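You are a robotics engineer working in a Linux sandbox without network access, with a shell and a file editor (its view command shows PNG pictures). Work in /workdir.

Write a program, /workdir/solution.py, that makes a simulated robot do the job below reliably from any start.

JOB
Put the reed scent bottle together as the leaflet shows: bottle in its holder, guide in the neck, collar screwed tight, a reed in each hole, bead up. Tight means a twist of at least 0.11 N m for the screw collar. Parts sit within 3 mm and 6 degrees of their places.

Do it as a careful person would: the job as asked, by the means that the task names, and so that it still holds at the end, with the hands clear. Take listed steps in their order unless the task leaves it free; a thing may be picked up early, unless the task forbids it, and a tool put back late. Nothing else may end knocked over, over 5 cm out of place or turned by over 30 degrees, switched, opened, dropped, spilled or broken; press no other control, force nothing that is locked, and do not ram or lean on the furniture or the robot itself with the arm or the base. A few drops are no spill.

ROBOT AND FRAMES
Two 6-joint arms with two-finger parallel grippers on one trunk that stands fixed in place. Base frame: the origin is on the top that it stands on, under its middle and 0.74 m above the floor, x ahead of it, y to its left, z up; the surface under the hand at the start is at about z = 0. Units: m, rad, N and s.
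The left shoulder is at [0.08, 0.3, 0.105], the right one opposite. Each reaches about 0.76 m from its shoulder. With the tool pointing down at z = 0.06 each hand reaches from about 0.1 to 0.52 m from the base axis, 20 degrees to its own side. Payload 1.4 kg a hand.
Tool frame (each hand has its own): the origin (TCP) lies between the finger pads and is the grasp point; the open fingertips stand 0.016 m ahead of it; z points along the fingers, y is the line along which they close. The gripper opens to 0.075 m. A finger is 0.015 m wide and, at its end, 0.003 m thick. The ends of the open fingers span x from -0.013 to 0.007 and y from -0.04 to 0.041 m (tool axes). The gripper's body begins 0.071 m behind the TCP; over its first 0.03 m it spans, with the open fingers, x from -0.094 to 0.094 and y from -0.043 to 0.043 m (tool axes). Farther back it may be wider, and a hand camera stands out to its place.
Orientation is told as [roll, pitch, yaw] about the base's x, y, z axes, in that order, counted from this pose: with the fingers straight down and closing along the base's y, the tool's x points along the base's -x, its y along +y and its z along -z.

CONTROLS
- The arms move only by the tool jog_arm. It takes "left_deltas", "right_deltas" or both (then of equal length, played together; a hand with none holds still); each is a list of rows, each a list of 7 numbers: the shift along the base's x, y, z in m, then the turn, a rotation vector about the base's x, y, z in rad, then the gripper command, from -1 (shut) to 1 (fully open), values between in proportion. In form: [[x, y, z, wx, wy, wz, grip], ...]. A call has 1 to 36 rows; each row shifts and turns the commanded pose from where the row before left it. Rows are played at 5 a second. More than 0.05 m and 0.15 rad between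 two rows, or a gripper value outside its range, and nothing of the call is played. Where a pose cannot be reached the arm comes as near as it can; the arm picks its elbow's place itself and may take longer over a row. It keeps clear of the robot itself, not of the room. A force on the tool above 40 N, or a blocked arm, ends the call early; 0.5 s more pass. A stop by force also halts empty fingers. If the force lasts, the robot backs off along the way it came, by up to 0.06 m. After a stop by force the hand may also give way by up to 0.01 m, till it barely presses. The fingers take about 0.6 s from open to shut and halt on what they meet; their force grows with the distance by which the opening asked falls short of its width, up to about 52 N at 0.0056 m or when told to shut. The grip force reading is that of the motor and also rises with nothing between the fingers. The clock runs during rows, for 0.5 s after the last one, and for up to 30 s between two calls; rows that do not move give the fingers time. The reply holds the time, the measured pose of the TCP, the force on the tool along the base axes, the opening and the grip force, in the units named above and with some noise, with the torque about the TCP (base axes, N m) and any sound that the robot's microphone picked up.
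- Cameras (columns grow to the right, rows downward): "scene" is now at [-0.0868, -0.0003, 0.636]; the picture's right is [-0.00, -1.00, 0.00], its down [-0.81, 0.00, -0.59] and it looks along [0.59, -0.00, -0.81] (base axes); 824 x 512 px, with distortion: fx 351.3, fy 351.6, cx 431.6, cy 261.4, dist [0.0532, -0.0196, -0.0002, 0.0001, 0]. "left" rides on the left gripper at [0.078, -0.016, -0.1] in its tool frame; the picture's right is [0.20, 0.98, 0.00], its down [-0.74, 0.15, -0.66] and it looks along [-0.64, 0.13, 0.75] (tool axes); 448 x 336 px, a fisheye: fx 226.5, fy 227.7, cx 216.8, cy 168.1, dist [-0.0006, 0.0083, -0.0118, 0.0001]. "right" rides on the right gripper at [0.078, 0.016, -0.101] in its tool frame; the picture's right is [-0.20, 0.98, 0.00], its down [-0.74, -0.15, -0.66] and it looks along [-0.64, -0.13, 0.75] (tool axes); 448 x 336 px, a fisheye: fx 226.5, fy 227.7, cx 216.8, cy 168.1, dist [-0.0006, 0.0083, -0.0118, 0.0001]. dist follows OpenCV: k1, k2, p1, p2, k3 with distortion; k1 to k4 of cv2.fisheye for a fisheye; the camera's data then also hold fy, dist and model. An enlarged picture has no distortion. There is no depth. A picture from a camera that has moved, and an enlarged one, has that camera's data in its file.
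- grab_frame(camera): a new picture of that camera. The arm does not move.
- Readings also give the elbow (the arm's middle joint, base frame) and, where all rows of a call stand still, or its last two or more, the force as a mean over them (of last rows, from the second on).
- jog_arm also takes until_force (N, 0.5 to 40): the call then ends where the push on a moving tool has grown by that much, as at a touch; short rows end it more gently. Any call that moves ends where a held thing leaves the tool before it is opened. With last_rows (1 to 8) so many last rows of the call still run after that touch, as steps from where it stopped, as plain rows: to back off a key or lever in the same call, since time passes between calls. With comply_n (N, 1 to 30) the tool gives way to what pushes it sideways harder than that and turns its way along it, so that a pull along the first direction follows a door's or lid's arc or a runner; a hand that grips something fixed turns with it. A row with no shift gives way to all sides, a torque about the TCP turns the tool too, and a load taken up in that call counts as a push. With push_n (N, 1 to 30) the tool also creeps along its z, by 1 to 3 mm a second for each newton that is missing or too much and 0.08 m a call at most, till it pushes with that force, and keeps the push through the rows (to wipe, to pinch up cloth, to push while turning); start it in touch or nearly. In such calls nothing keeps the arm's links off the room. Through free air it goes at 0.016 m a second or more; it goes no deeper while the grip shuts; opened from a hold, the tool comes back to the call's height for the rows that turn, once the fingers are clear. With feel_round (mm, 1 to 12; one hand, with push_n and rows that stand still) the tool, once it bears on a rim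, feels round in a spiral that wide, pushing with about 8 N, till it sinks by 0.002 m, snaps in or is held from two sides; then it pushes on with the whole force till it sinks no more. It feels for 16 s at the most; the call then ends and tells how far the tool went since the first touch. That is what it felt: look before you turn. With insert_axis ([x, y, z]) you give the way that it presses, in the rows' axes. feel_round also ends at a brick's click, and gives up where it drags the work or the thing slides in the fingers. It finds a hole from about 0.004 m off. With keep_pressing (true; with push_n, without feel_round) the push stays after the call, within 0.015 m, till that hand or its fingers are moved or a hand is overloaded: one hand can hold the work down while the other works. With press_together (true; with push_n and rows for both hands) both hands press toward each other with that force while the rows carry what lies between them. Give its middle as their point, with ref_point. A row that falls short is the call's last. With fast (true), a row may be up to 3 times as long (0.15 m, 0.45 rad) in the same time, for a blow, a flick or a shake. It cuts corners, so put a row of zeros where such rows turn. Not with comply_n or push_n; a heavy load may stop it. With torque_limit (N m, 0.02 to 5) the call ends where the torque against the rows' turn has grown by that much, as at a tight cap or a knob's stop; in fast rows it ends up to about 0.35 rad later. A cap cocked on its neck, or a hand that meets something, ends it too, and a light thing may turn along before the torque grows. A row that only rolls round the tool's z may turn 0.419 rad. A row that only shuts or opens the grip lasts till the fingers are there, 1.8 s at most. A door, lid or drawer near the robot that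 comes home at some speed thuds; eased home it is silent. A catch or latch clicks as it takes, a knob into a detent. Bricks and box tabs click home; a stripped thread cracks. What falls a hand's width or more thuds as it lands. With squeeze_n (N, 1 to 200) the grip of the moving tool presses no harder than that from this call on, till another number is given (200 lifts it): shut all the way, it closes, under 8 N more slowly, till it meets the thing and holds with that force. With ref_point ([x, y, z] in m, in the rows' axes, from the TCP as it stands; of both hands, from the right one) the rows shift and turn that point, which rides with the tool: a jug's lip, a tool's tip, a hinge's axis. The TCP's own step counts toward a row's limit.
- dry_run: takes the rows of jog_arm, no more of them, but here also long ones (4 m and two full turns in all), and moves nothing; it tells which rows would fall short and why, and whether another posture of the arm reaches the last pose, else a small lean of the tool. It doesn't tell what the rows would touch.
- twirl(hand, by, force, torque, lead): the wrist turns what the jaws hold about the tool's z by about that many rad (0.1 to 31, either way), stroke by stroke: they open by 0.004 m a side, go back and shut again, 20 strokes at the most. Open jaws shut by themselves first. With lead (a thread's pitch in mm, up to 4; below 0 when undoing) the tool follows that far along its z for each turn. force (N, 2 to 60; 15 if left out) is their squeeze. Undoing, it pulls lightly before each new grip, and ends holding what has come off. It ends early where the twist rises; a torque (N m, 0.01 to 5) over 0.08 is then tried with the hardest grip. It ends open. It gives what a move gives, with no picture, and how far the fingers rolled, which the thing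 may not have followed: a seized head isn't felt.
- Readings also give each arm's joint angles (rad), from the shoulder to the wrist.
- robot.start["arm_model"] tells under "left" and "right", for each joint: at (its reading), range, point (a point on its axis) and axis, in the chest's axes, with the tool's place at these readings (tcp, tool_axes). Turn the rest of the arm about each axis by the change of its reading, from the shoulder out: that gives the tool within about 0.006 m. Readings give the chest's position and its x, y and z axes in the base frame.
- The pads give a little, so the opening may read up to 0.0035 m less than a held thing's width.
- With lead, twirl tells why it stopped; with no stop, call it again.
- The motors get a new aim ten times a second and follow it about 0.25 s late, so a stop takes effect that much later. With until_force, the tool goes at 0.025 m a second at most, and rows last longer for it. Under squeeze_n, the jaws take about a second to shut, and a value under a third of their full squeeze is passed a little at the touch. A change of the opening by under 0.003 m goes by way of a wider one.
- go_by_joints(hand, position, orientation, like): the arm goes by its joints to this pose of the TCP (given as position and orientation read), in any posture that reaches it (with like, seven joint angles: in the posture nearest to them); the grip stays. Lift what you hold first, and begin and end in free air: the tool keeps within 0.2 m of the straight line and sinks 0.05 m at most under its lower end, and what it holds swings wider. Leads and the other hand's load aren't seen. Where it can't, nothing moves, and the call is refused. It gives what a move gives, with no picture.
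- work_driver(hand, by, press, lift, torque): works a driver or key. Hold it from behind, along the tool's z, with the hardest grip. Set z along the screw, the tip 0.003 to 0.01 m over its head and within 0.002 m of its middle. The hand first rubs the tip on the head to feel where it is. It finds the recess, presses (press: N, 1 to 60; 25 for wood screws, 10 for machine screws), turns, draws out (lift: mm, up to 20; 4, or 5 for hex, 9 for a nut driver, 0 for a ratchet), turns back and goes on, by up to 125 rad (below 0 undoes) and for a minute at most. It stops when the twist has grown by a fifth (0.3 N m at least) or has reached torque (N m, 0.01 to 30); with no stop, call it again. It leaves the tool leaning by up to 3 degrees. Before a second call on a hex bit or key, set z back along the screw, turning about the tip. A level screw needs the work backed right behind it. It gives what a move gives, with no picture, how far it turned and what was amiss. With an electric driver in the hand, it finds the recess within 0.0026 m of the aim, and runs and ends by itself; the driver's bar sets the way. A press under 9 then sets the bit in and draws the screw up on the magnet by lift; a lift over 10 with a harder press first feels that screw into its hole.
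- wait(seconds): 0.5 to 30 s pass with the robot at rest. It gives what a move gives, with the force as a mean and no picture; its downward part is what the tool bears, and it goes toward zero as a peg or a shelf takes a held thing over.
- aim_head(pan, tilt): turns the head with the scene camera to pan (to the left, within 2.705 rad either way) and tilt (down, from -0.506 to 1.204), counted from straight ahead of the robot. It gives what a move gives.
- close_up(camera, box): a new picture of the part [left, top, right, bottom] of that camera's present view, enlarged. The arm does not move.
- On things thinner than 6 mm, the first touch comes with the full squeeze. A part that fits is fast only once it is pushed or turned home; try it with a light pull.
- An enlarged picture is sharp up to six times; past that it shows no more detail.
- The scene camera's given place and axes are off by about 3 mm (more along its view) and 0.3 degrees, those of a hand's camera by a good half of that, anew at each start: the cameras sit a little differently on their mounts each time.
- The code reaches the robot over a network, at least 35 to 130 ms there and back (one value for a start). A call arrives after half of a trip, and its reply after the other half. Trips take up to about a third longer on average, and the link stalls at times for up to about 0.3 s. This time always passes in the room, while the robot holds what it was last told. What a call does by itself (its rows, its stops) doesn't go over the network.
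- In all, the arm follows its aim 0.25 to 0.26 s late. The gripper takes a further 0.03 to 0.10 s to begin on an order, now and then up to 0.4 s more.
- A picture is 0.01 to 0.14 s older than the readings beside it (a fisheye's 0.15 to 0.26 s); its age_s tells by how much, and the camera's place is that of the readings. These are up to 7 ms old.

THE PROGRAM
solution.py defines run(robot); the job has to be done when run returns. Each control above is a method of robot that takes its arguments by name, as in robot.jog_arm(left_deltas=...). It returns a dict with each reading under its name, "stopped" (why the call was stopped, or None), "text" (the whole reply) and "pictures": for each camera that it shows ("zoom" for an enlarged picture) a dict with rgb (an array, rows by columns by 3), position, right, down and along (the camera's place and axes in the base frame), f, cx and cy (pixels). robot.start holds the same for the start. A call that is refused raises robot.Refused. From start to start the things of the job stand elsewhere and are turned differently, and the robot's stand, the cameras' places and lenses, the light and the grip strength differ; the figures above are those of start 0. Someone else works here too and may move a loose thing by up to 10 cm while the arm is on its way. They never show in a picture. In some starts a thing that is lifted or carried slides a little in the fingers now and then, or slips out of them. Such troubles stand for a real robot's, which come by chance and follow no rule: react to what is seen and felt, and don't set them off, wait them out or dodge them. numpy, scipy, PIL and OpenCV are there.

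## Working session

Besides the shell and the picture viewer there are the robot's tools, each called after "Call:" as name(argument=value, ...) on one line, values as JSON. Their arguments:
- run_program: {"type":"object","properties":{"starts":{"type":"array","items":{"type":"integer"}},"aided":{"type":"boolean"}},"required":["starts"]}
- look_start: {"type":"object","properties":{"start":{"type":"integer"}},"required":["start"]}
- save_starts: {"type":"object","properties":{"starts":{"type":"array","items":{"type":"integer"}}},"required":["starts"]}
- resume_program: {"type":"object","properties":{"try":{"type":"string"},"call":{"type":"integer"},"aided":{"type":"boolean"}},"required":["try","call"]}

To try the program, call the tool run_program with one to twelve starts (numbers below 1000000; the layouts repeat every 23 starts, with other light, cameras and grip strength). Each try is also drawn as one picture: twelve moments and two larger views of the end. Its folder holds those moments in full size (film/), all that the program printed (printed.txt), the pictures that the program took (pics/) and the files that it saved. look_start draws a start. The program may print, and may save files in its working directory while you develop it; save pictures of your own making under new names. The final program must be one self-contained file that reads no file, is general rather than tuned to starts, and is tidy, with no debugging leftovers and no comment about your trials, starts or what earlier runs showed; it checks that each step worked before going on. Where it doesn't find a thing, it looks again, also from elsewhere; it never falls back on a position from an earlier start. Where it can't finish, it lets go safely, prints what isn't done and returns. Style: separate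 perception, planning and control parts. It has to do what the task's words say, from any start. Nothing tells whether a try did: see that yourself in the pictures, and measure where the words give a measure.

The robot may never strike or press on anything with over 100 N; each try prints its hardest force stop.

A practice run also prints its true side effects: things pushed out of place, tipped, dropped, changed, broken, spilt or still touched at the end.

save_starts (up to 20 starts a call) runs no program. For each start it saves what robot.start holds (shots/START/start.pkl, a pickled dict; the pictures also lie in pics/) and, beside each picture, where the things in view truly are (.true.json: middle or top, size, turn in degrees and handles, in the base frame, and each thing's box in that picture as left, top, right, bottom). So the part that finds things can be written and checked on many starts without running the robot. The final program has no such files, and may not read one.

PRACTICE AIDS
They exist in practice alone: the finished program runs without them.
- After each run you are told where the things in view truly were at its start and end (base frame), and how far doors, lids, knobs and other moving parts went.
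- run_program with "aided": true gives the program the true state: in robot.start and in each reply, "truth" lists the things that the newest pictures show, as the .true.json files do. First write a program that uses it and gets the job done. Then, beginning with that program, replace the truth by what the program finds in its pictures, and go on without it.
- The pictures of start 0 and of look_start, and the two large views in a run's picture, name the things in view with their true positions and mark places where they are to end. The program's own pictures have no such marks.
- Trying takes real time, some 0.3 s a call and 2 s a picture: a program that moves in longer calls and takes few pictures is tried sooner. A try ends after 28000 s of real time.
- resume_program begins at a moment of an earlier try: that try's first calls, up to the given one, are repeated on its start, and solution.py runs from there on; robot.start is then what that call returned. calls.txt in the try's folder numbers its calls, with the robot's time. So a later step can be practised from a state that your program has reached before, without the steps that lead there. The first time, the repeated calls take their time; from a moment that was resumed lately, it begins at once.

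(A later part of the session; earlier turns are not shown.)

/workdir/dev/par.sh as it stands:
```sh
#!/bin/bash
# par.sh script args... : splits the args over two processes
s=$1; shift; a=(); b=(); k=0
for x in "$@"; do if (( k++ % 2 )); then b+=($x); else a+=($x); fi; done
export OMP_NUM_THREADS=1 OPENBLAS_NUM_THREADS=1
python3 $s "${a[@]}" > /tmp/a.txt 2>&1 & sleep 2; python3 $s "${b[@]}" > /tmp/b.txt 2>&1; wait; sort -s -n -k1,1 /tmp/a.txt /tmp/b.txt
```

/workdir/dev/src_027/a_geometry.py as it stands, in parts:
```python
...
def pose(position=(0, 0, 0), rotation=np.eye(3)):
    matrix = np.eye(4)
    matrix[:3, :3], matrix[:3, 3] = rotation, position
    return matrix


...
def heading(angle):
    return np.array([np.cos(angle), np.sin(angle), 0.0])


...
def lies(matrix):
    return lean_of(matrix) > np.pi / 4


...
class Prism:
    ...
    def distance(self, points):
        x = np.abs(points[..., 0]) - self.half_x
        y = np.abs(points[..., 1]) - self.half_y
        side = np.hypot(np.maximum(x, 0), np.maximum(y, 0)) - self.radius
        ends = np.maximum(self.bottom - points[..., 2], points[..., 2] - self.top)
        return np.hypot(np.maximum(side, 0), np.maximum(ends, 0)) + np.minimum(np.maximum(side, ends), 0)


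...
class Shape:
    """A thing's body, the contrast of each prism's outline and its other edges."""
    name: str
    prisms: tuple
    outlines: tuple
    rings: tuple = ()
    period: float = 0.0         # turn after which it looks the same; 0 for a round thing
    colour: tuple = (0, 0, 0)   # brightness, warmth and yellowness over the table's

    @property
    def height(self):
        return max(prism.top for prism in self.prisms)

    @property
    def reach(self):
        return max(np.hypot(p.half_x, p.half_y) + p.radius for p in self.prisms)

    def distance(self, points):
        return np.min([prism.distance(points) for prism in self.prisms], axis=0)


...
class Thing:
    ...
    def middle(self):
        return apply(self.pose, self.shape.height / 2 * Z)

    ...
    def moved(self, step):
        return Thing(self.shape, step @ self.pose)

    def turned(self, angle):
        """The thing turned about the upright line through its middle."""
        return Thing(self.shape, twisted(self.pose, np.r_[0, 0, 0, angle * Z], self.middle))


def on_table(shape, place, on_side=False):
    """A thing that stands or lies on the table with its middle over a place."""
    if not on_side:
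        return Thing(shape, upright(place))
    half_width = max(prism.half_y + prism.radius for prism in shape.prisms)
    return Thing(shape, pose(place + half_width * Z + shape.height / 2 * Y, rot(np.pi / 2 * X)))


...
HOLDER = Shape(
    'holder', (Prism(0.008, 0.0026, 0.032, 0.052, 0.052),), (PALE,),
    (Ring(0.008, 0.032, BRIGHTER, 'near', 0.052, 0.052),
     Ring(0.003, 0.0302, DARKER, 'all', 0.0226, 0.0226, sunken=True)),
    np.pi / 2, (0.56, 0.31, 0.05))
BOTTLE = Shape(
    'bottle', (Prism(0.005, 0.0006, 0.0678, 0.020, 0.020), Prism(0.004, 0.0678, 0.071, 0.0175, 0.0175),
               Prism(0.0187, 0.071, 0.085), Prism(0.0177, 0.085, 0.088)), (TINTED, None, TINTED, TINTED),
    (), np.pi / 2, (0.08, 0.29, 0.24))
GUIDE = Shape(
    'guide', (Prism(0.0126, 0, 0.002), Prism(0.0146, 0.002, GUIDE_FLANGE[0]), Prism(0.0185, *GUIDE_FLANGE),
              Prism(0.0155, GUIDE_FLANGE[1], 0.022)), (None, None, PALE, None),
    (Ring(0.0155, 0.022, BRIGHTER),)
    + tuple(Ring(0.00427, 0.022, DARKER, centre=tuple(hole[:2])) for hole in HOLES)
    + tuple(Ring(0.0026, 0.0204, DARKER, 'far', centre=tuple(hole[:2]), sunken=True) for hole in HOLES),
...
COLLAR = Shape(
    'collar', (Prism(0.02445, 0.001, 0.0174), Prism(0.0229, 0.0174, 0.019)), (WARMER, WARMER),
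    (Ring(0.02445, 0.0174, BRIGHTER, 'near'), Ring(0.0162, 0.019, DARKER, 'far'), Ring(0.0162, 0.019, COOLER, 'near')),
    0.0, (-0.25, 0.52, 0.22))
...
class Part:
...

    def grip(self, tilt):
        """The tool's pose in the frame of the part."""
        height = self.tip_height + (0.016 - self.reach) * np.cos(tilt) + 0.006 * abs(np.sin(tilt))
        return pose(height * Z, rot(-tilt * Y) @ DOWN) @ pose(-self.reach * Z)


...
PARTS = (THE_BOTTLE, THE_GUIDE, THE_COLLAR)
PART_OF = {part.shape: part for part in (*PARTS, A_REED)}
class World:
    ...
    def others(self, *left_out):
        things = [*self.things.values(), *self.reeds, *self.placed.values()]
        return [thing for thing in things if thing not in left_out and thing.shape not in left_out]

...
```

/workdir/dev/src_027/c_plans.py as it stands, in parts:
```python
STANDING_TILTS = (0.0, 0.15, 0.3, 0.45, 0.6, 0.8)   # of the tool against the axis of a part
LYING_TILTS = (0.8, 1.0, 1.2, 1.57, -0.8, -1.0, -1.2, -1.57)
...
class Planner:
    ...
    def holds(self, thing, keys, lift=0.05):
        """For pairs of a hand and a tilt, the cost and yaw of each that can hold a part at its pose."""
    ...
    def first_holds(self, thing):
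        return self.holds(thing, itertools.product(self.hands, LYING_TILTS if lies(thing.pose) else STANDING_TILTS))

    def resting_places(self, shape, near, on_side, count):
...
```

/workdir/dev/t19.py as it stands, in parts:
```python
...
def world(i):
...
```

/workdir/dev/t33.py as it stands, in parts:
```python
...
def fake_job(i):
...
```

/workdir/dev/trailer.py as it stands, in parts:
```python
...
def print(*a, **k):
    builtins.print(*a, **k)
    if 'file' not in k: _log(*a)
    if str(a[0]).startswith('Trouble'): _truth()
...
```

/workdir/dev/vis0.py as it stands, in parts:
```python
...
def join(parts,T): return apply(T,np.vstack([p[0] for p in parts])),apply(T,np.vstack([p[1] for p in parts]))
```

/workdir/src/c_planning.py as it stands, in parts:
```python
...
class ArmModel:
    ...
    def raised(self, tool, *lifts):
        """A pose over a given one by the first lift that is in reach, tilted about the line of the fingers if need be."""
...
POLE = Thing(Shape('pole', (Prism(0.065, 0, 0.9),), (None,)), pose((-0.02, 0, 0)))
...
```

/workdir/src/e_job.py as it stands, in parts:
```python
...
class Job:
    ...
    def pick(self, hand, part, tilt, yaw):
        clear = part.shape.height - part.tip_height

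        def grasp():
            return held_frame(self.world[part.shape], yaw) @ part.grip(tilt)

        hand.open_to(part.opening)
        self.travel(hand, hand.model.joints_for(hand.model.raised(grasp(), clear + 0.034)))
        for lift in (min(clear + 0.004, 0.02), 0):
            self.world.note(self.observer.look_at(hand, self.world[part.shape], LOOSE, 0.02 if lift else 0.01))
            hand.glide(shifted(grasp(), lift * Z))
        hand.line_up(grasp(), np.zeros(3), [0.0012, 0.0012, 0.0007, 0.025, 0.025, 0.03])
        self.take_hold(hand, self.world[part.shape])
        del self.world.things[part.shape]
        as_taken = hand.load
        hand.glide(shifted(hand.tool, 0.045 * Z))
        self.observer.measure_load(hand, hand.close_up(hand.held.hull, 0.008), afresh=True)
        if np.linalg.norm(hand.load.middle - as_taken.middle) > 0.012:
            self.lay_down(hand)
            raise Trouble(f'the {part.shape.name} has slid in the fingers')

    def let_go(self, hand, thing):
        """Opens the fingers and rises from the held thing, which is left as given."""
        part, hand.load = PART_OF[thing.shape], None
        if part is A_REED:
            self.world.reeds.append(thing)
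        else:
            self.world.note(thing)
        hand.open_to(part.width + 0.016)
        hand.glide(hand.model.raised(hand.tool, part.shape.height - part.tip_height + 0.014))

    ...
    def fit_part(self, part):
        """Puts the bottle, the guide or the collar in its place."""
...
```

```bash
cd /workdir; cat > dev/sub.py <<'EOF'
def sub(path, old, new):
    s = open('/workdir/src/' + path).read()
    assert s.count(old) == 1, (path, old, s.count(old))
    open('/workdir/src/' + path, 'w').write(s.replace(old, new))
EOF
cd dev; python3 - <<'EOF'
from sub import sub
sub('a_geometry.py', '''    def grip(self, tilt):
''', '''    @property
    def depth(self):
        """How far the fingertips reach down from its top."""
        return self.shape.height - self.tip_height

    def grip(self, tilt):
''')
sub('e_job.py', '''        clear = part.shape.height - part.tip_height

        def grasp''', '''        def grasp''')
sub('e_job.py', "raised(grasp(), clear + 0.034)", "raised(grasp(), part.depth + 0.034, part.depth + 0.015)")
sub('e_job.py', "min(clear + 0.004, 0.02)", "min(part.depth + 0.004, 0.02)")
sub('e_job.py', "part.shape.height - part.tip_height + 0.014", "part.depth + 0.014")
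sub('c_plans.py', "        return self.holds(thing, itertools.product(self.hands, LYING_TILTS if lies(thing.pose) else STANDING_TILTS))\n",
"""        keys = itertools.product(self.hands, LYING_TILTS if lies(thing.pose) else STANDING_TILTS)
        return self.holds(thing, keys, max(0.05, PART_OF[thing.shape].depth + 0.015))
""")
EOF
cat > t40.py <<'EOF'
from t33 import *
for seed in map(int,sys.argv[1:]):
    rng=np.random.default_rng(seed); i=seed%23
    job=fake_job(i); W=job.world; t=time.time(); out=[]; moved=[]
    for sh in (BOTTLE,GUIDE,COLLAR):
        if sh not in W.things: continue
        for _ in range(100):
            d=rng.uniform(.05,.10)*heading(rng.uniform(0,7)); T=W[sh].moved(pose(d)).turned(rng.uniform(-.4,.4))
            if all(o.distance(T.hull).min()>.02 for o in W.others(sh)+[POLE]) and all(np.linalg.norm((T.middle-h.model.base)[:2])>.1 for h in job.hands) and T.middle[0]>0.03: 
                W.things[sh]=T; moved.append('%s(%.3f,%.3f)'%(sh.name[0],*T.middle[:2])); break
    for p in PARTS:
        try:
            if p.shape in job.world.things: job.fit_part(p)
        except Exception as e:
            out.append('FAIL %s %r %s'%(p.shape.name,e,[f.name for f in __import__('traceback').extract_tb(e.__traceback__)][1:]))
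            for h in job.hands: h.load=None; h.joints=h.parked
        if p.shape not in job.world.assembled: job.world.things[p.shape]=Thing(p.shape,job.world[HOLDER].pose@pose(p.seat*Z)); job.world.assembled.append(p.shape)
    print(seed,i,'%.0fs'%(time.time()-t),*moved,' '.join('%s%s%.2f%s'%(a[0][0],a[1][0],a[2],'*'*(a[5] is not None)) if a[0] in('bottle','guide','collar') else '!%.0f'%(a[1][0]*1000) if a[0]=='  way' and a[2] is None else '' for a in job.log),*out,flush=True)
EOF
cd ..; python3 dev/build.py dev/m1.py; cd dev; time ./par.sh t40.py $(seq 0 68) > /tmp/t40.txt; grep -c . /tmp/t40.txt; grep FAIL /tmp/t40.txt; grep -v FAIL /tmp/t40.txt | head -5
```

```text
2651 lines
69
0 0 8s b(0.203,0.256) g(0.381,0.360) c(0.323,0.197) bl0.15 gl0.30 cl0.30
1 1 8s b(0.301,0.074) g(0.088,-0.036) c(0.152,0.205) br0.30 gr0.15 cr0.30
2 2 9s b(0.057,-0.164) g(0.305,0.090) c(0.121,0.078) br0.00 gr0.30 cr0.30
3 3 10s b(0.121,0.039) g(0.144,-0.037) c(0.228,0.196) br0.15 gr0.15 cr0.45
4 4 7s b(0.128,-0.093) g(0.243,-0.425) c(0.408,0.003) br0.00 gr0.15 cr0.30
real	5m22.049s
user	10m5.178s
sys	0m2.103s
```

```bash
cd /workdir/dev; cat > t41.py <<'EOF'
from t33 import *
for seed in map(int,sys.argv[1:]):
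    rng=np.random.default_rng(seed); i=106%23 if seed<8 else seed%23
    job=fake_job(i); W=job.world; t=time.time(); out=[]; moved=[]
    for sh in (BOTTLE,GUIDE,COLLAR):
        if sh not in W.things: continue
        for _ in range(300):
            p=[.069,-.077,0] if seed<8 and sh is BOTTLE else [rng.uniform(0.0,.14),rng.uniform(-.2,.2),0]
            T=on_table(sh,np.array(p),lies(W[sh].pose)).turned(rng.uniform(0,7))
            if all(o.distance(T.hull).min()>.01 for o in W.others(sh)+[POLE]) and all(np.linalg.norm((T.middle-h.model.base)[:2])>.1 for h in job.hands): 
                W.things[sh]=T; moved.append('%s(%.3f,%.3f%s)'%(sh.name[0],*T.middle[:2],'L'*int(lies(T.pose)))); break
    for p in PARTS:
        try:
            if p.shape in job.world.things: job.fit_part(p)
        except Exception as e:
            out.append('FAIL %s %r %s'%(p.shape.name,e,[f.name for f in __import__('traceback').extract_tb(e.__traceback__)][1:]))
            for h in job.hands: h.load=None; h.joints=h.parked
        if p.shape not in job.world.assembled: job.world.things[p.shape]=Thing(p.shape,job.world[HOLDER].pose@pose(p.seat*Z)); job.world.assembled.append(p.shape)
    print(seed,i,'%.0fs'%(time.time()-t),*moved,' '.join('%s%s%.2f%s'%(a[0][0],a[1][0],a[2],'*'*(a[5] is not None)) if a[0] in('bottle','guide','collar') else '!%.0f'%(a[1][0]*1000) if a[0]=='  way' and a[2] is None else '' for a in job.log),*out,flush=True)
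EOF
time ./par.sh t41.py $(seq 0 29) | cut -c1-260
```

```text
0 14 11s b(0.069,-0.077) g(0.038,-0.184) c(0.114,0.165) br0.60 !32 !28  gr0.15 cr0.30
1 14 12s b(0.069,-0.077) g(0.133,-0.142) c(0.105,0.015) br0.80 gr0.15 cr0.15
2 14 14s b(0.069,-0.077) g(0.042,0.126) c(0.084,0.091) br0.60 gl0.45 !32  !32 !28  cr0.15
3 14 12s b(0.069,-0.077) g(0.033,0.121) c(0.082,0.095) br0.60 gl0.45 !32  cr0.15
4 14 7s b(0.069,-0.077) g(0.072,0.190) c(0.024,0.149) br0.60 gr0.60 cl0.45 !32 
5 14 16s b(0.069,-0.077) g(0.006,-0.180) c(0.136,0.159) br0.60 !32 !28  gr0.15 !32  !32  cr0.30
6 14 25s b(0.069,-0.077) g(0.046,0.072) c(0.007,0.140) br0.60 gl0.80 !32 !28  !32  cl0.45 !32 !28  !32 !28 !22 
7 14 8s b(0.069,-0.077) g(0.126,0.110) c(0.042,0.149) br0.60 !32 !28  gr0.15 cl0.45
8 8 7s b(0.046,0.195) g(0.110,0.148) c(0.067,-0.103) br0.80 gr0.45 cr0.15
9 9 6s b(0.122,-0.085) g(0.109,0.086) c(0.120,0.167) bl0.30 gl0.15 cl0.15
10 10 5s b(0.134,-0.117) g(0.096,0.137) c(0.020,0.163) br0.00 gr0.45 cr0.80
11 11 13s b(0.004,-0.141) g(0.087,-0.052) c(0.110,0.068) br0.00 !32 !28 !22  gr0.15 cr0.15
12 12 6s b(0.035,0.179) g(0.094,-0.154) c(0.120,-0.199) br0.80 !32 !28  gr0.15 cr0.15
13 13 15s b(0.121,0.142) g(0.037,-0.169) c(0.086,-0.199) bl0.15 gr0.15 !32 !28  !32  cl0.60
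14 14 19s b(0.116,-0.056) g(0.107,0.087) c(0.071,-0.109) bl0.45 !32  gr0.15 !32  cr0.15
15 15 6s b(0.097,0.126) g(0.082,-0.101) c(0.126,-0.164) br0.45 gr0.15 cr0.15
16 16 11s b(0.122,0.142) g(0.112,-0.126) c(0.138,0.065) bl0.00 gl0.30 cl0.30
17 17 18s b(0.118,-0.136) g(0.052,-0.114) c(0.002,-0.098) br0.15 gr0.45 cr0.60 !32 !28  !32 !28 
18 18 11s b(0.056,0.087) g(0.012,0.188) c(0.090,0.031) bl0.80 !32 !28  gl0.15 !32  !32  cl0.45
19 19 15s b(0.059,0.170) g(0.128,0.171) c(0.087,-0.027) bl0.15 !32 !28  !32  gl0.30 cr0.60
20 20 13s b(0.014,0.195) g(0.063,0.056) c(0.042,-0.171) bl0.30 !32 !28  !32 !28  gl0.80 cr0.15
21 21 6s b(0.109,0.042) g(0.059,-0.155) c(0.139,-0.116) br0.15 gr0.15 cr0.15
22 22 22s b(0.051,-0.120) g(0.091,-0.016) c(0.119,0.135) bl0.80 !32 !28  gr0.60 cl0.15
23 0 22s b(0.097,0.057) g(0.028,-0.113) c(0.131,-0.195) bl0.60 !32 !28  gr0.60 !32  !32  cl0.30
24 1 5s b(0.115,0.085) g(0.132,-0.188) c(0.053,-0.130) br0.00 gr0.15 cr0.15
25 2 15s b(0.023,-0.200) g(0.032,0.107) c(0.076,0.039) br0.00 !32 !28  gl0.60 !32  !32 !28  cl0.60 !32 
26 3 20s b(0.100,0.125) g(0.089,-0.132) c(0.135,0.008) bl0.30 !32 !28  gr0.15 cr0.15
27 4 19s b(0.098,-0.074) g(0.045,0.172) c(0.001,-0.120) br0.00 gr0.80 !32 !28  cr0.00 !32  !32 !28 
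28 5 12s b(0.119,0.154) g(0.005,-0.180) c(0.110,-0.068) br0.45 gr0.15 !32  !32 !28  cr0.15
29 6 12s b(0.037,-0.148) g(0.033,0.115) c(0.138,0.144) br0.00 gl0.60 !32  !32  cr0.30
real	3m28.916s
user	6m44.151s
sys	0m1.064s
```

```bash
cd /workdir/dev; time ./par.sh t33.py $(seq 0 22) | tr -s ' ' | cut -c1-220
```

```text
0 19s 243 bl0.15 gl0.30 cl0.30 rr0.90 -0.2 0.5 rr0.90 -0.1 0.5 rr0.90 -0.1 0.5 rr0.90 -0.1 0.5 rr0.90 -0.1 0.5
1 20s 232 br0.15 gr0.15 cr0.30 rr0.75 -0.0 0.9 rr0.90 0.01 0.9 rr0.75 0.05 0.9 rr0.75 0.07 0.9 rr0.75 0.09 0.9 !32 
2 16s 235 br0.00 gr0.15 cr0.30 rr0.75 -0.0 0.4 rr0.75 -0.0 0.4 rr0.75 0.01 0.4 rr0.75 0.06 0.4 rr0.75 0.07 0.4
3 22s 241 br0.00 gr0.15 cr0.15 rr0.75 0.01 0.6 rr0.75 0.03 0.6 rl0.90 0.00 1.9 rl1.05 0.06 1.6 rl1.20 0.10 1.6
4 18s 232 br0.00 gr0.15 cr0.15 rr0.90 0.09 1.0 rr0.90 0.09 1.0 rr0.90 0.14 1.0 rr0.90 0.14 1.0 !32 !28 rr0.90 0.17 1.0
5 20s 243 br0.30 gr0.15 cr0.15 rr0.90 -0.2 0.6 rr0.90 -0.1 0.6 rr0.90 -0.1 0.6 rr0.90 -0.1 0.6 rr0.90 -0.1 0.6 !32 
6 20s 247 bl0.30 gr0.30 cl0.45 rr0.90 -0.2 0.5 rr0.90 -0.1 0.5 rr0.90 -0.1 0.5 rr0.90 -0.1 0.5 rr0.90 -0.1 0.5 !32 
7 18s 241 bl0.80 gr0.15 cr0.30 rr0.90 -0.1 1.0 rr0.90 -0.0 1.0 rr0.90 -0.0 1.0 rr0.90 -0.0 1.0 rr0.90 0.00 1.0
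8 22s 239 br0.15 gr0.30 cr0.45 rr0.90 -0.2 0.7 rr0.90 -0.2 0.7 rr0.90 -0.1 0.7 rr0.90 -0.1 0.7 rr0.90 -0.1 0.7
9 15s 238 bl0.00 gl0.15 cl0.15 rr0.90 !32 !28 -0.2 0.2 rr0.90 -0.2 0.2 rr0.90 -0.2 0.2 rr0.90 -0.2 0.2 rr0.90 -0.1 0.2
10 18s 236 br0.30 gr0.15 cr0.15 rr0.75 -0.0 1.0 rr0.75 -0.0 1.0 rr0.75 0.02 1.0 rr0.90 0.06 1.0 rr0.90 0.07 1.0
11 19s 240 br0.15 gr0.15 cr0.15 rr0.90 -0.0 1.6 rr0.90 -0.0 1.6 rr0.90 0.00 1.6 rr0.90 0.03 1.6 rr0.90 0.05 1.6
12 23s 244 br0.00 gr0.15 cr0.15 rr0.90 -0.1 0.6 rr0.90 -0.1 0.6 rr0.90 -0.1 0.6 rr0.90 -0.1 0.6 rr0.90 -0.1 0.6 !32 
13 32s 243 bl0.15 gr0.30 !32 cr0.30 rr0.90 -0.0 0.4 rr0.90 -0.0 0.4 rr0.90 -0.0 0.4 rr0.90 0.04 0.4 rr0.90 0.04 0.4
14 21s 240 br0.00 gr0.15 cr0.15 rr0.90 -0.2 0.3 rr0.90 -0.1 0.3 rr0.90 -0.1 0.3 rr0.90 -0.1 0.3 rr0.90 -0.1 0.3
15 25s 244 br0.15 gr0.30 cr0.15 rr0.90 -0.1 1.0 rr0.90 -0.0 1.0 rr0.90 -0.0 1.0 rr0.90 -0.0 1.0 !32 !28 rr0.90 0.00 1.0
16 18s 242 bl0.15 gl0.15 cl0.15 rr0.90 -0.3 0.4 rr0.90 -0.3 0.4 rr0.90 -0.2 0.4 rr0.90 -0.2 0.4 rr0.90 -0.2 0.4
17 19s 241 br0.15 gr0.30 cl0.45 rr0.90 -0.2 0.5 rr0.90 -0.2 0.5 rr0.90 -0.1 0.5 rr0.90 -0.1 0.5 rr0.90 -0.1 0.5
18 20s 238 bl0.15 gl0.15 cl0.30 rr0.90 !32 !28 -0.3 0.4 !32 rr0.90 -0.2 0.4 rr0.90 -0.2 0.4 rr0.90 -0.2 0.4 rr0.90 -0.2 0.4
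19 16s 258 br0.30 gr0.30 cr0.15 rr1.50 0.13 0.2 rr1.50 0.14 0.2 rr1.50 0.18 0.2 rr1.50 0.20 0.2 rr1.50 0.23 0.2
20 23s 241 br0.15 gr0.15 cr0.15 rr0.90 -0.2 0.3 rr0.90 -0.1 0.3 rr0.90 -0.1 0.3 rr1.05 -0.1 0.3 rr0.90 -0.1 0.3
21 23s 245 bl0.30 gr0.15 cr0.30 rr0.90 0.02 0.3 rr0.90 0.02 0.3 rr0.90 0.08 0.3 rr0.90 0.08 0.3 rr0.90 0.12 0.3
22 16s 243 bl0.15 gl0.15 cl0.30 rr0.90 -0.3 0.4 !32 !28 rr0.90 -0.3 0.4 rr0.90 -0.2 0.4 rr0.90 -0.2 0.4 rr0.90 -0.2 0.4
real	4m8.060s
user	8m6.659s
sys	0m0.994s
```

Call:
run_program(starts=[106,118,78,114,115,116,117,119,120,121,122,123], aided=true)

```text
start 106: the program ran to its end; ended at 666 s after 328 calls; force stops 0; side effects: none; picture: runs/028_start106/film.png
truly, at the start (base frame, m): diffuser bottle middle [0.126, -0.086, 0.044], turned -180.0 degrees; reed guide middle [0.411, -0.175, 0.011], turned 114.0 degrees; diffuser reed middle [0.279, -0.292, 0.089], turned -83.0 degrees; diffuser reed middle [0.285, -0.325, 0.089], turned -91.0 degrees; diffuser reed middle [0.288, -0.36, 0.089], turned -83.0 degrees; diffuser reed middle [0.293, -0.393, 0.089], turned -83.0 degrees; diffuser reed middle [0.297, -0.427, 0.089], turned -83.0 degrees; screw collar middle [0.111, 0.016, 0.01], turned 152.0 degrees; reed rack middle [0.29, -0.359, 0.022], turned -83.0 degrees; leaflet middle [0.561, -0.081, 0.133], turned -90.0 degrees; bottle holder middle [0.3, -0.13, 0.016], turned -90.0 degrees
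truly, at the end (base frame, m): diffuser bottle middle [0.3, -0.13, 0.056], turned 88.0 degrees; reed guide middle [0.3, -0.13, 0.102], turned 134.0 degrees; diffuser reed middle [0.29, -0.129, 0.099], turned -50.0 degrees; diffuser reed middle [0.299, -0.12, 0.099], turned -35.0 degrees; diffuser reed middle [0.308, -0.138, 0.099], turned -34.0 degrees; diffuser reed middle [0.295, -0.139, 0.099], turned 19.0 degrees; diffuser reed middle [0.31, -0.126, 0.099], turned -19.0 degrees; screw collar middle [0.3, -0.13, 0.098], turned 106.0 degrees; reed rack middle [0.29, -0.359, 0.022], turned -83.0 degrees
Done: the reed scent bottle is put together.

start 118: the program ran to its end; ended at 681 s after 329 calls; force stops 0; side effects: none; picture: runs/028_start118/film.png
truly, at the start (base frame, m): diffuser bottle middle [0.126, -0.015, 0.044], turned 75.0 degrees; reed guide middle [0.081, -0.085, 0.011], turned -20.0 degrees; diffuser reed middle [0.168, -0.278, 0.089], turned -50.0 degrees; diffuser reed middle [0.183, -0.308, 0.089], turned -60.0 degrees; diffuser reed middle [0.201, -0.336, 0.089], turned -60.0 degrees; diffuser reed middle [0.217, -0.366, 0.089], turned -60.0 degrees; diffuser reed middle [0.235, -0.396, 0.089], turned -60.0 degrees; screw collar middle [0.196, 0.129, 0.01], turned 146.0 degrees; reed rack middle [0.2, -0.335, 0.022], turned -60.0 degrees; bottle holder middle [0.25, -0.13, 0.016], turned -90.0 degrees; leaflet middle [0.452, -0.06, 0.133], turned -82.0 degrees
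truly, at the end (base frame, m): diffuser bottle middle [0.25, -0.13, 0.056], turned -2.0 degrees; reed guide middle [0.25, -0.13, 0.102], turned -32.0 degrees; diffuser reed middle [0.253, -0.12, 0.099], turned -36.0 degrees; diffuser reed middle [0.261, -0.129, 0.099], turned -48.0 degrees; diffuser reed middle [0.254, -0.14, 0.099], turned 24.0 degrees; diffuser reed middle [0.241, -0.124, 0.099], turned 18.0 degrees; diffuser reed middle [0.242, -0.137, 0.099], turned 31.0 degrees; screw collar middle [0.25, -0.13, 0.098], turned 114.0 degrees; reed rack middle [0.2, -0.335, 0.022], turned -60.0 degrees
Done: the reed scent bottle is put together.

start 78: the program ran to its end; ended at 657 s after 339 calls; force stops 0; side effects: none; picture: runs/028_start78/film.png
truly, at the start (base frame, m): diffuser bottle middle [0.211, 0.35, 0.044], turned 8.0 degrees; reed guide middle [0.168, -0.023, 0.011], turned -3.0 degrees; diffuser reed middle [0.321, -0.067, 0.089], turned -119.0 degrees; diffuser reed middle [0.304, -0.097, 0.089], turned -119.0 degrees; diffuser reed middle [0.288, -0.126, 0.089], turned -119.0 degrees; diffuser reed middle [0.271, -0.156, 0.089], turned -119.0 degrees; diffuser reed middle [0.254, -0.186, 0.089], turned -119.0 degrees; screw collar middle [0.171, 0.164, 0.01], turned 146.0 degrees; reed rack middle [0.289, -0.127, 0.022], turned -119.0 degrees; bottle holder middle [0.3, 0.07, 0.016], turned -90.0 degrees; leaflet middle [0.504, 0.009, 0.133], turned -92.0 degrees
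truly, at the end (base frame, m): diffuser bottle middle [0.3, 0.07, 0.056], turned 178.0 degrees; reed guide middle [0.301, 0.07, 0.102], turned 18.0 degrees; diffuser reed middle [0.295, 0.078, 0.099], turned -105.0 degrees; diffuser reed middle [0.291, 0.067, 0.099], turned -117.0 degrees; diffuser reed middle [0.307, 0.078, 0.099], turned -112.0 degrees; diffuser reed middle [0.301, 0.06, 0.099], turned -128.0 degrees; diffuser reed middle [0.311, 0.067, 0.099], turned -120.0 degrees; screw collar middle [0.3, 0.07, 0.098], turned 141.0 degrees
Done: the reed scent bottle is put together.

start 114: the program ran to its end; ended at 725 s after 340 calls; force stops 0; side effects: none; picture: runs/028_start114/film.png
truly, at the start (base frame, m): diffuser bottle middle [0.205, 0.079, 0.044], turned -61.0 degrees; reed guide middle [0.276, 0.353, 0.011], turned 68.0 degrees; diffuser reed middle [0.326, 0.017, 0.089], turned -88.0 degrees; diffuser reed middle [0.327, -0.017, 0.089], turned -88.0 degrees; diffuser reed middle [0.328, -0.051, 0.089], turned -88.0 degrees; diffuser reed middle [0.329, -0.085, 0.089], turned -88.0 degrees; diffuser reed middle [0.33, -0.119, 0.089], turned -88.0 degrees; screw collar middle [0.383, 0.236, 0.01], turned -156.0 degrees; bottle holder middle [0.35, 0.12, 0.016], turned -90.0 degrees; reed rack middle [0.33, -0.05, 0.022], turned -88.0 degrees; leaflet middle [0.585, 0.042, 0.133], turned -87.0 degrees
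truly, at the end (base frame, m): diffuser bottle middle [0.35, 0.12, 0.056], turned -1.0 degrees; reed guide middle [0.35, 0.12, 0.102], turned 19.0 degrees; diffuser reed middle [0.356, 0.129, 0.099], turned -138.0 degrees; diffuser reed middle [0.344, 0.129, 0.099], turned -60.0 degrees; diffuser reed middle [0.34, 0.117, 0.099], turned -101.0 degrees; diffuser reed middle [0.351, 0.11, 0.098], turned -111.0 degrees; diffuser reed middle [0.36, 0.117, 0.099], turned -48.0 degrees; screw collar middle [0.35, 0.12, 0.098], turned -179.0 degrees
Done: the reed scent bottle is put together.

start 115: the program ran to its end; ended at 722 s after 350 calls; force stops 0; side effects: none; picture: runs/028_start115/film.png
truly, at the start (base frame, m): diffuser bottle middle [0.229, 0.178, 0.044], turned -113.0 degrees; reed guide middle [0.339, 0.388, 0.011], turned 103.0 degrees; diffuser reed middle [0.319, -0.163, 0.089], turned -80.0 degrees; diffuser reed middle [0.325, -0.196, 0.089], turned -80.0 degrees; diffuser reed middle [0.331, -0.23, 0.089], turned -80.0 degrees; diffuser reed middle [0.336, -0.263, 0.089], turned -80.0 degrees; diffuser reed middle [0.342, -0.297, 0.089], turned -80.0 degrees; screw collar middle [0.292, 0.271, 0.01], turned 110.0 degrees; reed rack middle [0.332, -0.229, 0.022], turned -80.0 degrees; leaflet middle [0.591, 0.157, 0.133], turned -77.0 degrees; bottle holder middle [0.35, 0.02, 0.016], turned -90.0 degrees
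truly, at the end (base frame, m): diffuser bottle middle [0.35, 0.02, 0.056], turned 179.0 degrees; reed guide middle [0.351, 0.02, 0.102], turned 21.0 degrees; diffuser reed middle [0.356, 0.029, 0.098], turned -59.0 degrees; diffuser reed middle [0.361, 0.017, 0.099], turned -54.0 degrees; diffuser reed middle [0.341, 0.017, 0.098], turned -49.0 degrees; diffuser reed middle [0.351, 0.01, 0.099], turned -41.0 degrees; diffuser reed middle [0.344, 0.028, 0.098], turned -31.0 degrees; screw collar middle [0.35, 0.02, 0.098], turned 72.0 degrees; reed rack middle [0.332, -0.229, 0.022], turned -80.0 degrees
Trouble: the left camera does not show the bottle where it was.
Done: the reed scent bottle is put together.

start 116: the program ran to its end; ended at 743 s after 355 calls; force stops 0; side effects: none; picture: runs/028_start116/film.png
truly, at the start (base frame, m): diffuser bottle middle [0.231, 0.047, 0.044], turned -166.0 degrees; reed guide middle [0.144, -0.116, 0.011], turned 161.0 degrees; diffuser reed middle [0.213, -0.319, 0.089], turned -55.0 degrees; diffuser reed middle [0.233, -0.347, 0.089], turned -55.0 degrees; diffuser reed middle [0.252, -0.375, 0.089], turned -55.0 degrees; diffuser reed middle [0.272, -0.403, 0.089], turned -55.0 degrees; diffuser reed middle [0.291, -0.431, 0.089], turned -55.0 degrees; screw collar middle [0.24, 0.18, 0.01], turned 15.0 degrees; reed rack middle [0.253, -0.373, 0.022], turned -55.0 degrees; leaflet middle [0.516, -0.096, 0.133], turned -81.0 degrees
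truly, at the end (base frame, m): diffuser bottle middle [0.3, -0.18, 0.056], turned 178.0 degrees; reed guide middle [0.299, -0.181, 0.102], turned 120.0 degrees; diffuser reed middle [0.309, -0.178, 0.099], turned 8.0 degrees; diffuser reed middle [0.3, -0.17, 0.099], turned -15.0 degrees; diffuser reed middle [0.304, -0.19, 0.099], turned 20.0 degrees; diffuser reed middle [0.292, -0.188, 0.099], turned 21.0 degrees; diffuser reed middle [0.29, -0.176, 0.099], turned -15.0 degrees; screw collar middle [0.3, -0.18, 0.098], turned -32.0 degrees; reed rack middle [0.253, -0.373, 0.022], turned -55.0 degrees
Trouble: the right camera does not show the bottle where it was.
Done: the reed scent bottle is put together.

start 117: the program ran to its end; ended at 621 s after 312 calls; force stops 0; side effects: none; picture: runs/028_start117/film.png
truly, at the start (base frame, m): diffuser bottle middle [0.084, -0.116, 0.044], turned -43.0 degrees; reed guide middle [0.25, 0.068, 0.011], turned 178.0 degrees; diffuser reed middle [0.328, -0.302, 0.089], turned -88.0 degrees; diffuser reed middle [0.329, -0.336, 0.089], turned -88.0 degrees; diffuser reed middle [0.33, -0.37, 0.089], turned -88.0 degrees; diffuser reed middle [0.331, -0.404, 0.089], turned -88.0 degrees; diffuser reed middle [0.332, -0.438, 0.089], turned -88.0 degrees; screw collar middle [0.179, 0.137, 0.01], turned 29.0 degrees; reed rack middle [0.332, -0.369, 0.022], turned -88.0 degrees; leaflet middle [0.495, -0.175, 0.133], turned -88.0 degrees; bottle holder middle [0.2, -0.18, 0.016], turned -90.0 degrees
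truly, at the end (base frame, m): diffuser bottle middle [0.2, -0.18, 0.056], turned -91.0 degrees; reed guide middle [0.201, -0.18, 0.102], turned 158.0 degrees; diffuser reed middle [0.19, -0.182, 0.099], turned -48.0 degrees; diffuser reed middle [0.2, -0.191, 0.099], turned -36.0 degrees; diffuser reed middle [0.196, -0.171, 0.099], turned -34.0 degrees; diffuser reed middle [0.207, -0.173, 0.098], turned 18.0 degrees; diffuser reed middle [0.21, -0.184, 0.098], turned -8.0 degrees; screw collar middle [0.2, -0.18, 0.098], turned -6.0 degrees; reed rack middle [0.332, -0.369, 0.022], turned -88.0 degrees
Done: the reed scent bottle is put together.

start 119: the program ran to its end; ended at 652 s after 319 calls; force stops 0; side effects: none; picture: runs/028_start119/film.png
truly, at the start (base frame, m): diffuser bottle middle [0.216, -0.052, 0.044], turned -5.0 degrees; reed guide middle [0.267, -0.377, 0.011], turned 161.0 degrees; diffuser reed middle [0.377, -0.32, 0.089], turned -96.0 degrees; diffuser reed middle [0.373, -0.354, 0.089], turned -96.0 degrees; diffuser reed middle [0.37, -0.388, 0.089], turned -96.0 degrees; diffuser reed middle [0.37, -0.423, 0.088], turned -118.0 degrees; diffuser reed middle [0.363, -0.456, 0.089], turned -96.0 degrees; screw collar middle [0.377, -0.082, 0.01], turned 131.0 degrees; reed rack middle [0.371, -0.388, 0.022], turned -96.0 degrees; bottle holder middle [0.25, -0.23, 0.016], turned -90.0 degrees
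truly, at the end (base frame, m): diffuser bottle middle [0.25, -0.23, 0.056], turned -91.0 degrees; reed guide middle [0.25, -0.23, 0.102], turned -172.0 degrees; diffuser reed middle [0.243, -0.237, 0.099], turned -73.0 degrees; diffuser reed middle [0.241, -0.225, 0.099], turned -66.0 degrees; diffuser reed middle [0.255, -0.239, 0.099], turned -14.0 degrees; diffuser reed middle [0.252, -0.219, 0.099], turned -79.0 degrees; diffuser reed middle [0.261, -0.228, 0.099], turned -65.0 degrees; screw collar middle [0.25, -0.23, 0.098], turned 116.0 degrees; reed rack middle [0.371, -0.388, 0.022], turned -96.0 degrees; bottle holder middle [0.25, -0.23, 0.016], turned -90.0 degrees; leaflet middle [0.536, -0.286, 0.133], turned -90.0 degrees
Trouble: the right camera does not show the bottle where it was.
Done: the reed scent bottle is put together.

start 120: the program ran to its end; ended at 649 s after 317 calls; force stops 0; side effects: none; picture: runs/028_start120/film.png
truly, at the start (base frame, m): diffuser bottle middle [0.263, 0.083, 0.044], turned -85.0 degrees; reed guide middle [0.359, -0.024, 0.011], turned 50.0 degrees; diffuser reed middle [0.341, -0.311, 0.089], turned -97.0 degrees; diffuser reed middle [0.336, -0.345, 0.089], turned -97.0 degrees; diffuser reed middle [0.332, -0.378, 0.089], turned -97.0 degrees; diffuser reed middle [0.328, -0.412, 0.089], turned -97.0 degrees; diffuser reed middle [0.324, -0.446, 0.089], turned -97.0 degrees; screw collar middle [0.035, -0.134, 0.01], turned -171.0 degrees; reed rack middle [0.334, -0.378, 0.022], turned -97.0 degrees
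truly, at the end (base frame, m): diffuser bottle middle [0.3, -0.18, 0.056], turned 179.0 degrees; reed guide middle [0.301, -0.18, 0.102], turned 40.0 degrees; diffuser reed middle [0.304, -0.19, 0.099], turned -70.0 degrees; diffuser reed middle [0.311, -0.18, 0.099], turned -62.0 degrees; diffuser reed middle [0.292, -0.187, 0.099], turned -54.0 degrees; diffuser reed middle [0.303, -0.17, 0.099], turned -49.0 degrees; diffuser reed middle [0.291, -0.175, 0.099], turned -45.0 degrees; screw collar middle [0.3, -0.18, 0.098], turned -159.0 degrees; reed rack middle [0.334, -0.378, 0.022], turned -97.0 degrees; leaflet middle [0.51, -0.248, 0.133], turned -88.0 degrees
Done: the reed scent bottle is put together.

start 121: the program ran to its end; ended at 654 s after 321 calls; force stops 0; side effects: none; picture: runs/028_start121/film.png
truly, at the start (base frame, m): diffuser bottle middle [0.363, 0.27, 0.044], turned -159.0 degrees; reed guide middle [0.205, -0.091, 0.011], turned -79.0 degrees; diffuser reed middle [0.39, -0.194, 0.089], turned -118.0 degrees; diffuser reed middle [0.376, -0.225, 0.089], turned -118.0 degrees; diffuser reed middle [0.359, -0.254, 0.089], turned -116.0 degrees; diffuser reed middle [0.339, -0.283, 0.089], turned -113.0 degrees; diffuser reed middle [0.325, -0.315, 0.089], turned -113.0 degrees; screw collar middle [0.473, 0.006, 0.01], turned -35.0 degrees; reed rack middle [0.358, -0.254, 0.022], turned -120.0 degrees; bottle holder middle [0.35, -0.08, 0.016], turned -90.0 degrees; leaflet middle [0.631, -0.056, 0.133], turned -86.0 degrees
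truly, at the end (base frame, m): diffuser bottle middle [0.35, -0.08, 0.056], turned 88.0 degrees; reed guide middle [0.35, -0.08, 0.102], turned -94.0 degrees; diffuser reed middle [0.351, -0.069, 0.098], turned -97.0 degrees; diffuser reed middle [0.341, -0.076, 0.099], turned -136.0 degrees; diffuser reed middle [0.343, -0.088, 0.099], turned -131.0 degrees; diffuser reed middle [0.36, -0.077, 0.099], turned -123.0 degrees; diffuser reed middle [0.356, -0.088, 0.099], turned -71.0 degrees; screw collar middle [0.35, -0.08, 0.098], turned -54.0 degrees; reed rack middle [0.357, -0.253, 0.022], turned -120.0 degrees
Done: the reed scent bottle is put together.

start 122: the program ran to its end; ended at 639 s after 323 calls; force stops 0; side effects: none; picture: runs/028_start122/film.png
truly, at the start (base frame, m): diffuser bottle middle [0.161, -0.237, 0.044], turned 109.0 degrees; reed guide middle [0.249, -0.048, 0.011], turned 60.0 degrees; diffuser reed middle [0.357, -0.336, 0.089], turned -55.0 degrees; diffuser reed middle [0.377, -0.364, 0.089], turned -55.0 degrees; diffuser reed middle [0.398, -0.388, 0.089], turned -50.0 degrees; diffuser reed middle [0.416, -0.42, 0.089], turned -55.0 degrees; diffuser reed middle [0.435, -0.448, 0.089], turned -55.0 degrees; screw collar middle [0.289, 0.138, 0.01], turned -20.0 degrees; reed rack middle [0.397, -0.391, 0.022], turned -55.0 degrees; bottle holder middle [0.35, -0.18, 0.016], turned -90.0 degrees
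truly, at the end (base frame, m): diffuser bottle middle [0.35, -0.18, 0.056], turned 88.0 degrees; reed guide middle [0.35, -0.18, 0.102], turned 26.0 degrees; diffuser reed middle [0.341, -0.185, 0.099], turned 17.0 degrees; diffuser reed middle [0.351, -0.19, 0.099], turned -7.0 degrees; diffuser reed middle [0.343, -0.172, 0.099], turned 17.0 degrees; diffuser reed middle [0.361, -0.182, 0.099], turned 11.0 degrees; diffuser reed middle [0.355, -0.17, 0.099], turned -19.0 degrees; screw collar middle [0.35, -0.18, 0.098], turned -61.0 degrees; reed rack middle [0.397, -0.391, 0.022], turned -55.0 degrees
Done: the reed scent bottle is put together.

start 123: the program ran to its end; ended at 624 s after 313 calls; force stops 0; side effects: none; picture: runs/028_start123/film.png
truly, at the start (base frame, m): diffuser bottle middle [0.201, -0.2, 0.044], turned -12.0 degrees; reed guide middle [0.283, 0.093, 0.011], turned -124.0 degrees; diffuser reed middle [0.383, -0.24, 0.089], turned -90.0 degrees; diffuser reed middle [0.384, -0.273, 0.089], turned -82.0 degrees; diffuser reed middle [0.389, -0.306, 0.089], turned -83.0 degrees; diffuser reed middle [0.393, -0.34, 0.089], turned -82.0 degrees; diffuser reed middle [0.398, -0.373, 0.089], turned -82.0 degrees; screw collar middle [0.39, 0.111, 0.01], turned 149.0 degrees; reed rack middle [0.391, -0.306, 0.022], turned -82.0 degrees; bottle holder middle [0.35, -0.13, 0.016], turned -90.0 degrees
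truly, at the end (base frame, m): diffuser bottle middle [0.35, -0.13, 0.056], turned -92.0 degrees; reed guide middle [0.35, -0.13, 0.102], turned -156.0 degrees; diffuser reed middle [0.349, -0.119, 0.099], turned -72.0 degrees; diffuser reed middle [0.36, -0.125, 0.099], turned -57.0 degrees; diffuser reed middle [0.357, -0.138, 0.099], turned -46.0 degrees; diffuser reed middle [0.345, -0.139, 0.098], turned 12.0 degrees; diffuser reed middle [0.34, -0.127, 0.099], turned -43.0 degrees; screw collar middle [0.35, -0.13, 0.098], turned 129.0 degrees; reed rack middle [0.39, -0.306, 0.022], turned -82.0 degrees
Done: the reed scent bottle is put together.
```

```bash
cd /workdir; grep -H -i "trouble\|crack\|thud" runs/028_*/log.txt | cut -c1-160; grep -H "  way" runs/028_*/log.txt | cut -c1-120 | head -30; ls runs/028_start115; head -c 1500 runs/028_start115/calls.txt; sed -n 1,200p dev/build.py
```

```text
runs/028_start115/log.txt:[30 57s] Trouble: the left camera does not show the bottle where it was.
runs/028_start116/log.txt:[37 67s] Trouble: the right camera does not show the bottle where it was.
runs/028_start119/log.txt:[29 55s] Trouble: the right camera does not show the bottle where it was.
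runs/028_start106/log.txt:[301 605s]   way (0.032, 0.35, 0) None
runs/028_start106/log.txt:[301 605s]   way (0.028, 0.15, 0) 3
runs/028_start114/log.txt:[308 655s]   way (0.032, 0.35, 0) None
runs/028_start114/log.txt:[308 655s]   way (0.028, 0.15, 0) 3
runs/028_start120/log.txt:[288 592s]   way (0.032, 0.35, 0) None
runs/028_start120/log.txt:[288 592s]   way (0.028, 0.15, 0) 4
runs/028_start121/log.txt:[296 601s]   way (0.032, 0.35, 0) None
runs/028_start121/log.txt:[296 601s]   way (0.028, 0.15, 0) 4
runs/028_start78/log.txt:[163 354s]   way (0.032, 0.35, 0) None
runs/028_start78/log.txt:[163 354s]   way (0.028, 0.15, 0) None
runs/028_start78/log.txt:[163 354s]   way (0.022, 0.1, 100) 3
calls.txt
dbg
film
film.png
log.txt
moves.txt
pics
printed.txt
solution.py
state_rec1.pkl
state_tight.pkl
1 5.0 s jog_arm
2 5.8 s go_by_joints
3 10.2 s jog_arm
4 11.1 s go_by_joints
5 12.2 s aim_head
6 12.3 s grab_frame
7 19.2 s jog_arm
8 22.9 s jog_arm
9 23.0 s grab_frame
10 26.1 s grab_frame
11 26.9 s close_up
12 27.7 s close_up
13 28.1 s grab_frame
14 29.3 s close_up
15 33.2 s close_up
16 35.4 s close_up
17 36.8 s close_up
18 37.9 s close_up
19 38.3 s grab_frame
20 38.5 s close_up
21 39.4 s grab_frame
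22 40.3 s close_up
23 42.3 s jog_arm
24 48.3 s jog_arm
25 48.4 s close_up
26 52.5 s jog_arm
27 52.6 s close_up
28 53.7 s jog_arm
29 57.0 s jog_arm
30 57.1 s close_up
31 60.1 s jog_arm
32 65.0 s jog_arm
33 65.1 s close_up
34 65.5 s close_up
35 65.9 s close_up
36 67.0 s close_up
37 67.5 s grab_frame
38 68.5 s close_up
39 73.2 s close_up
40 74.8 s close_up
41 79.4 s close_up
42 88.5 s close_up
43 90.3 s close_up
44 93.2 s close_up
45 94.2 s close_up
46 94.7 s grab_frame
47 94.9 s close_up
48 95.7 s grab_frame
49 98.3 s close_up
50 105.2 s close_up
51 107.2 s close_up
52 109.9 s jog_arm
53 114.7 s jog_arm
54 114.8 s close_up
55 118.1 s jog_arm
56 118.2 s close_up
57 120.5 s jog_arm
58 122.0 s jog_arm
59 123.4 s jog_arm
60 125.2 s jog_arm
61 127.9 s jog_arm
62 128.0 s close_up
63 133.4 s jog_arm
64 133.5 s close_up
65 136.7 s jog_arm
66 136.8 s close_up
67 139.7 s jog_arm
68 141.2 s jog_arm
69 142.6 s jog_arm
70 142.8 s close_up
71 146.2 s jog_arm
72 148.4 s jog_arm
73 151.0 s jog_arm
74 151.2 s close_up
75 153.4 s jog_arm
76 156.6 s jog_arm
77 164.1 s jog_arm
78 164.2 s close_up
79 1import glob,sys,re
src=''.join(open(f).read() for f in sorted(glob.glob('/workdir/src/[a-z]_*.py')))
if sys.argv[1]!='final':
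    src+='\n\n'+open(sys.argv[1]).read()+open('/workdir/dev/trailer.py').read()
else:
    src=''.join(l for l in src.splitlines(True) if not l.strip().startswith('dbg('))
open('/workdir/solution.py','w').write(src)
compile(src,'solution.py','exec'); print(len(src.split('\n')),'lines')
```

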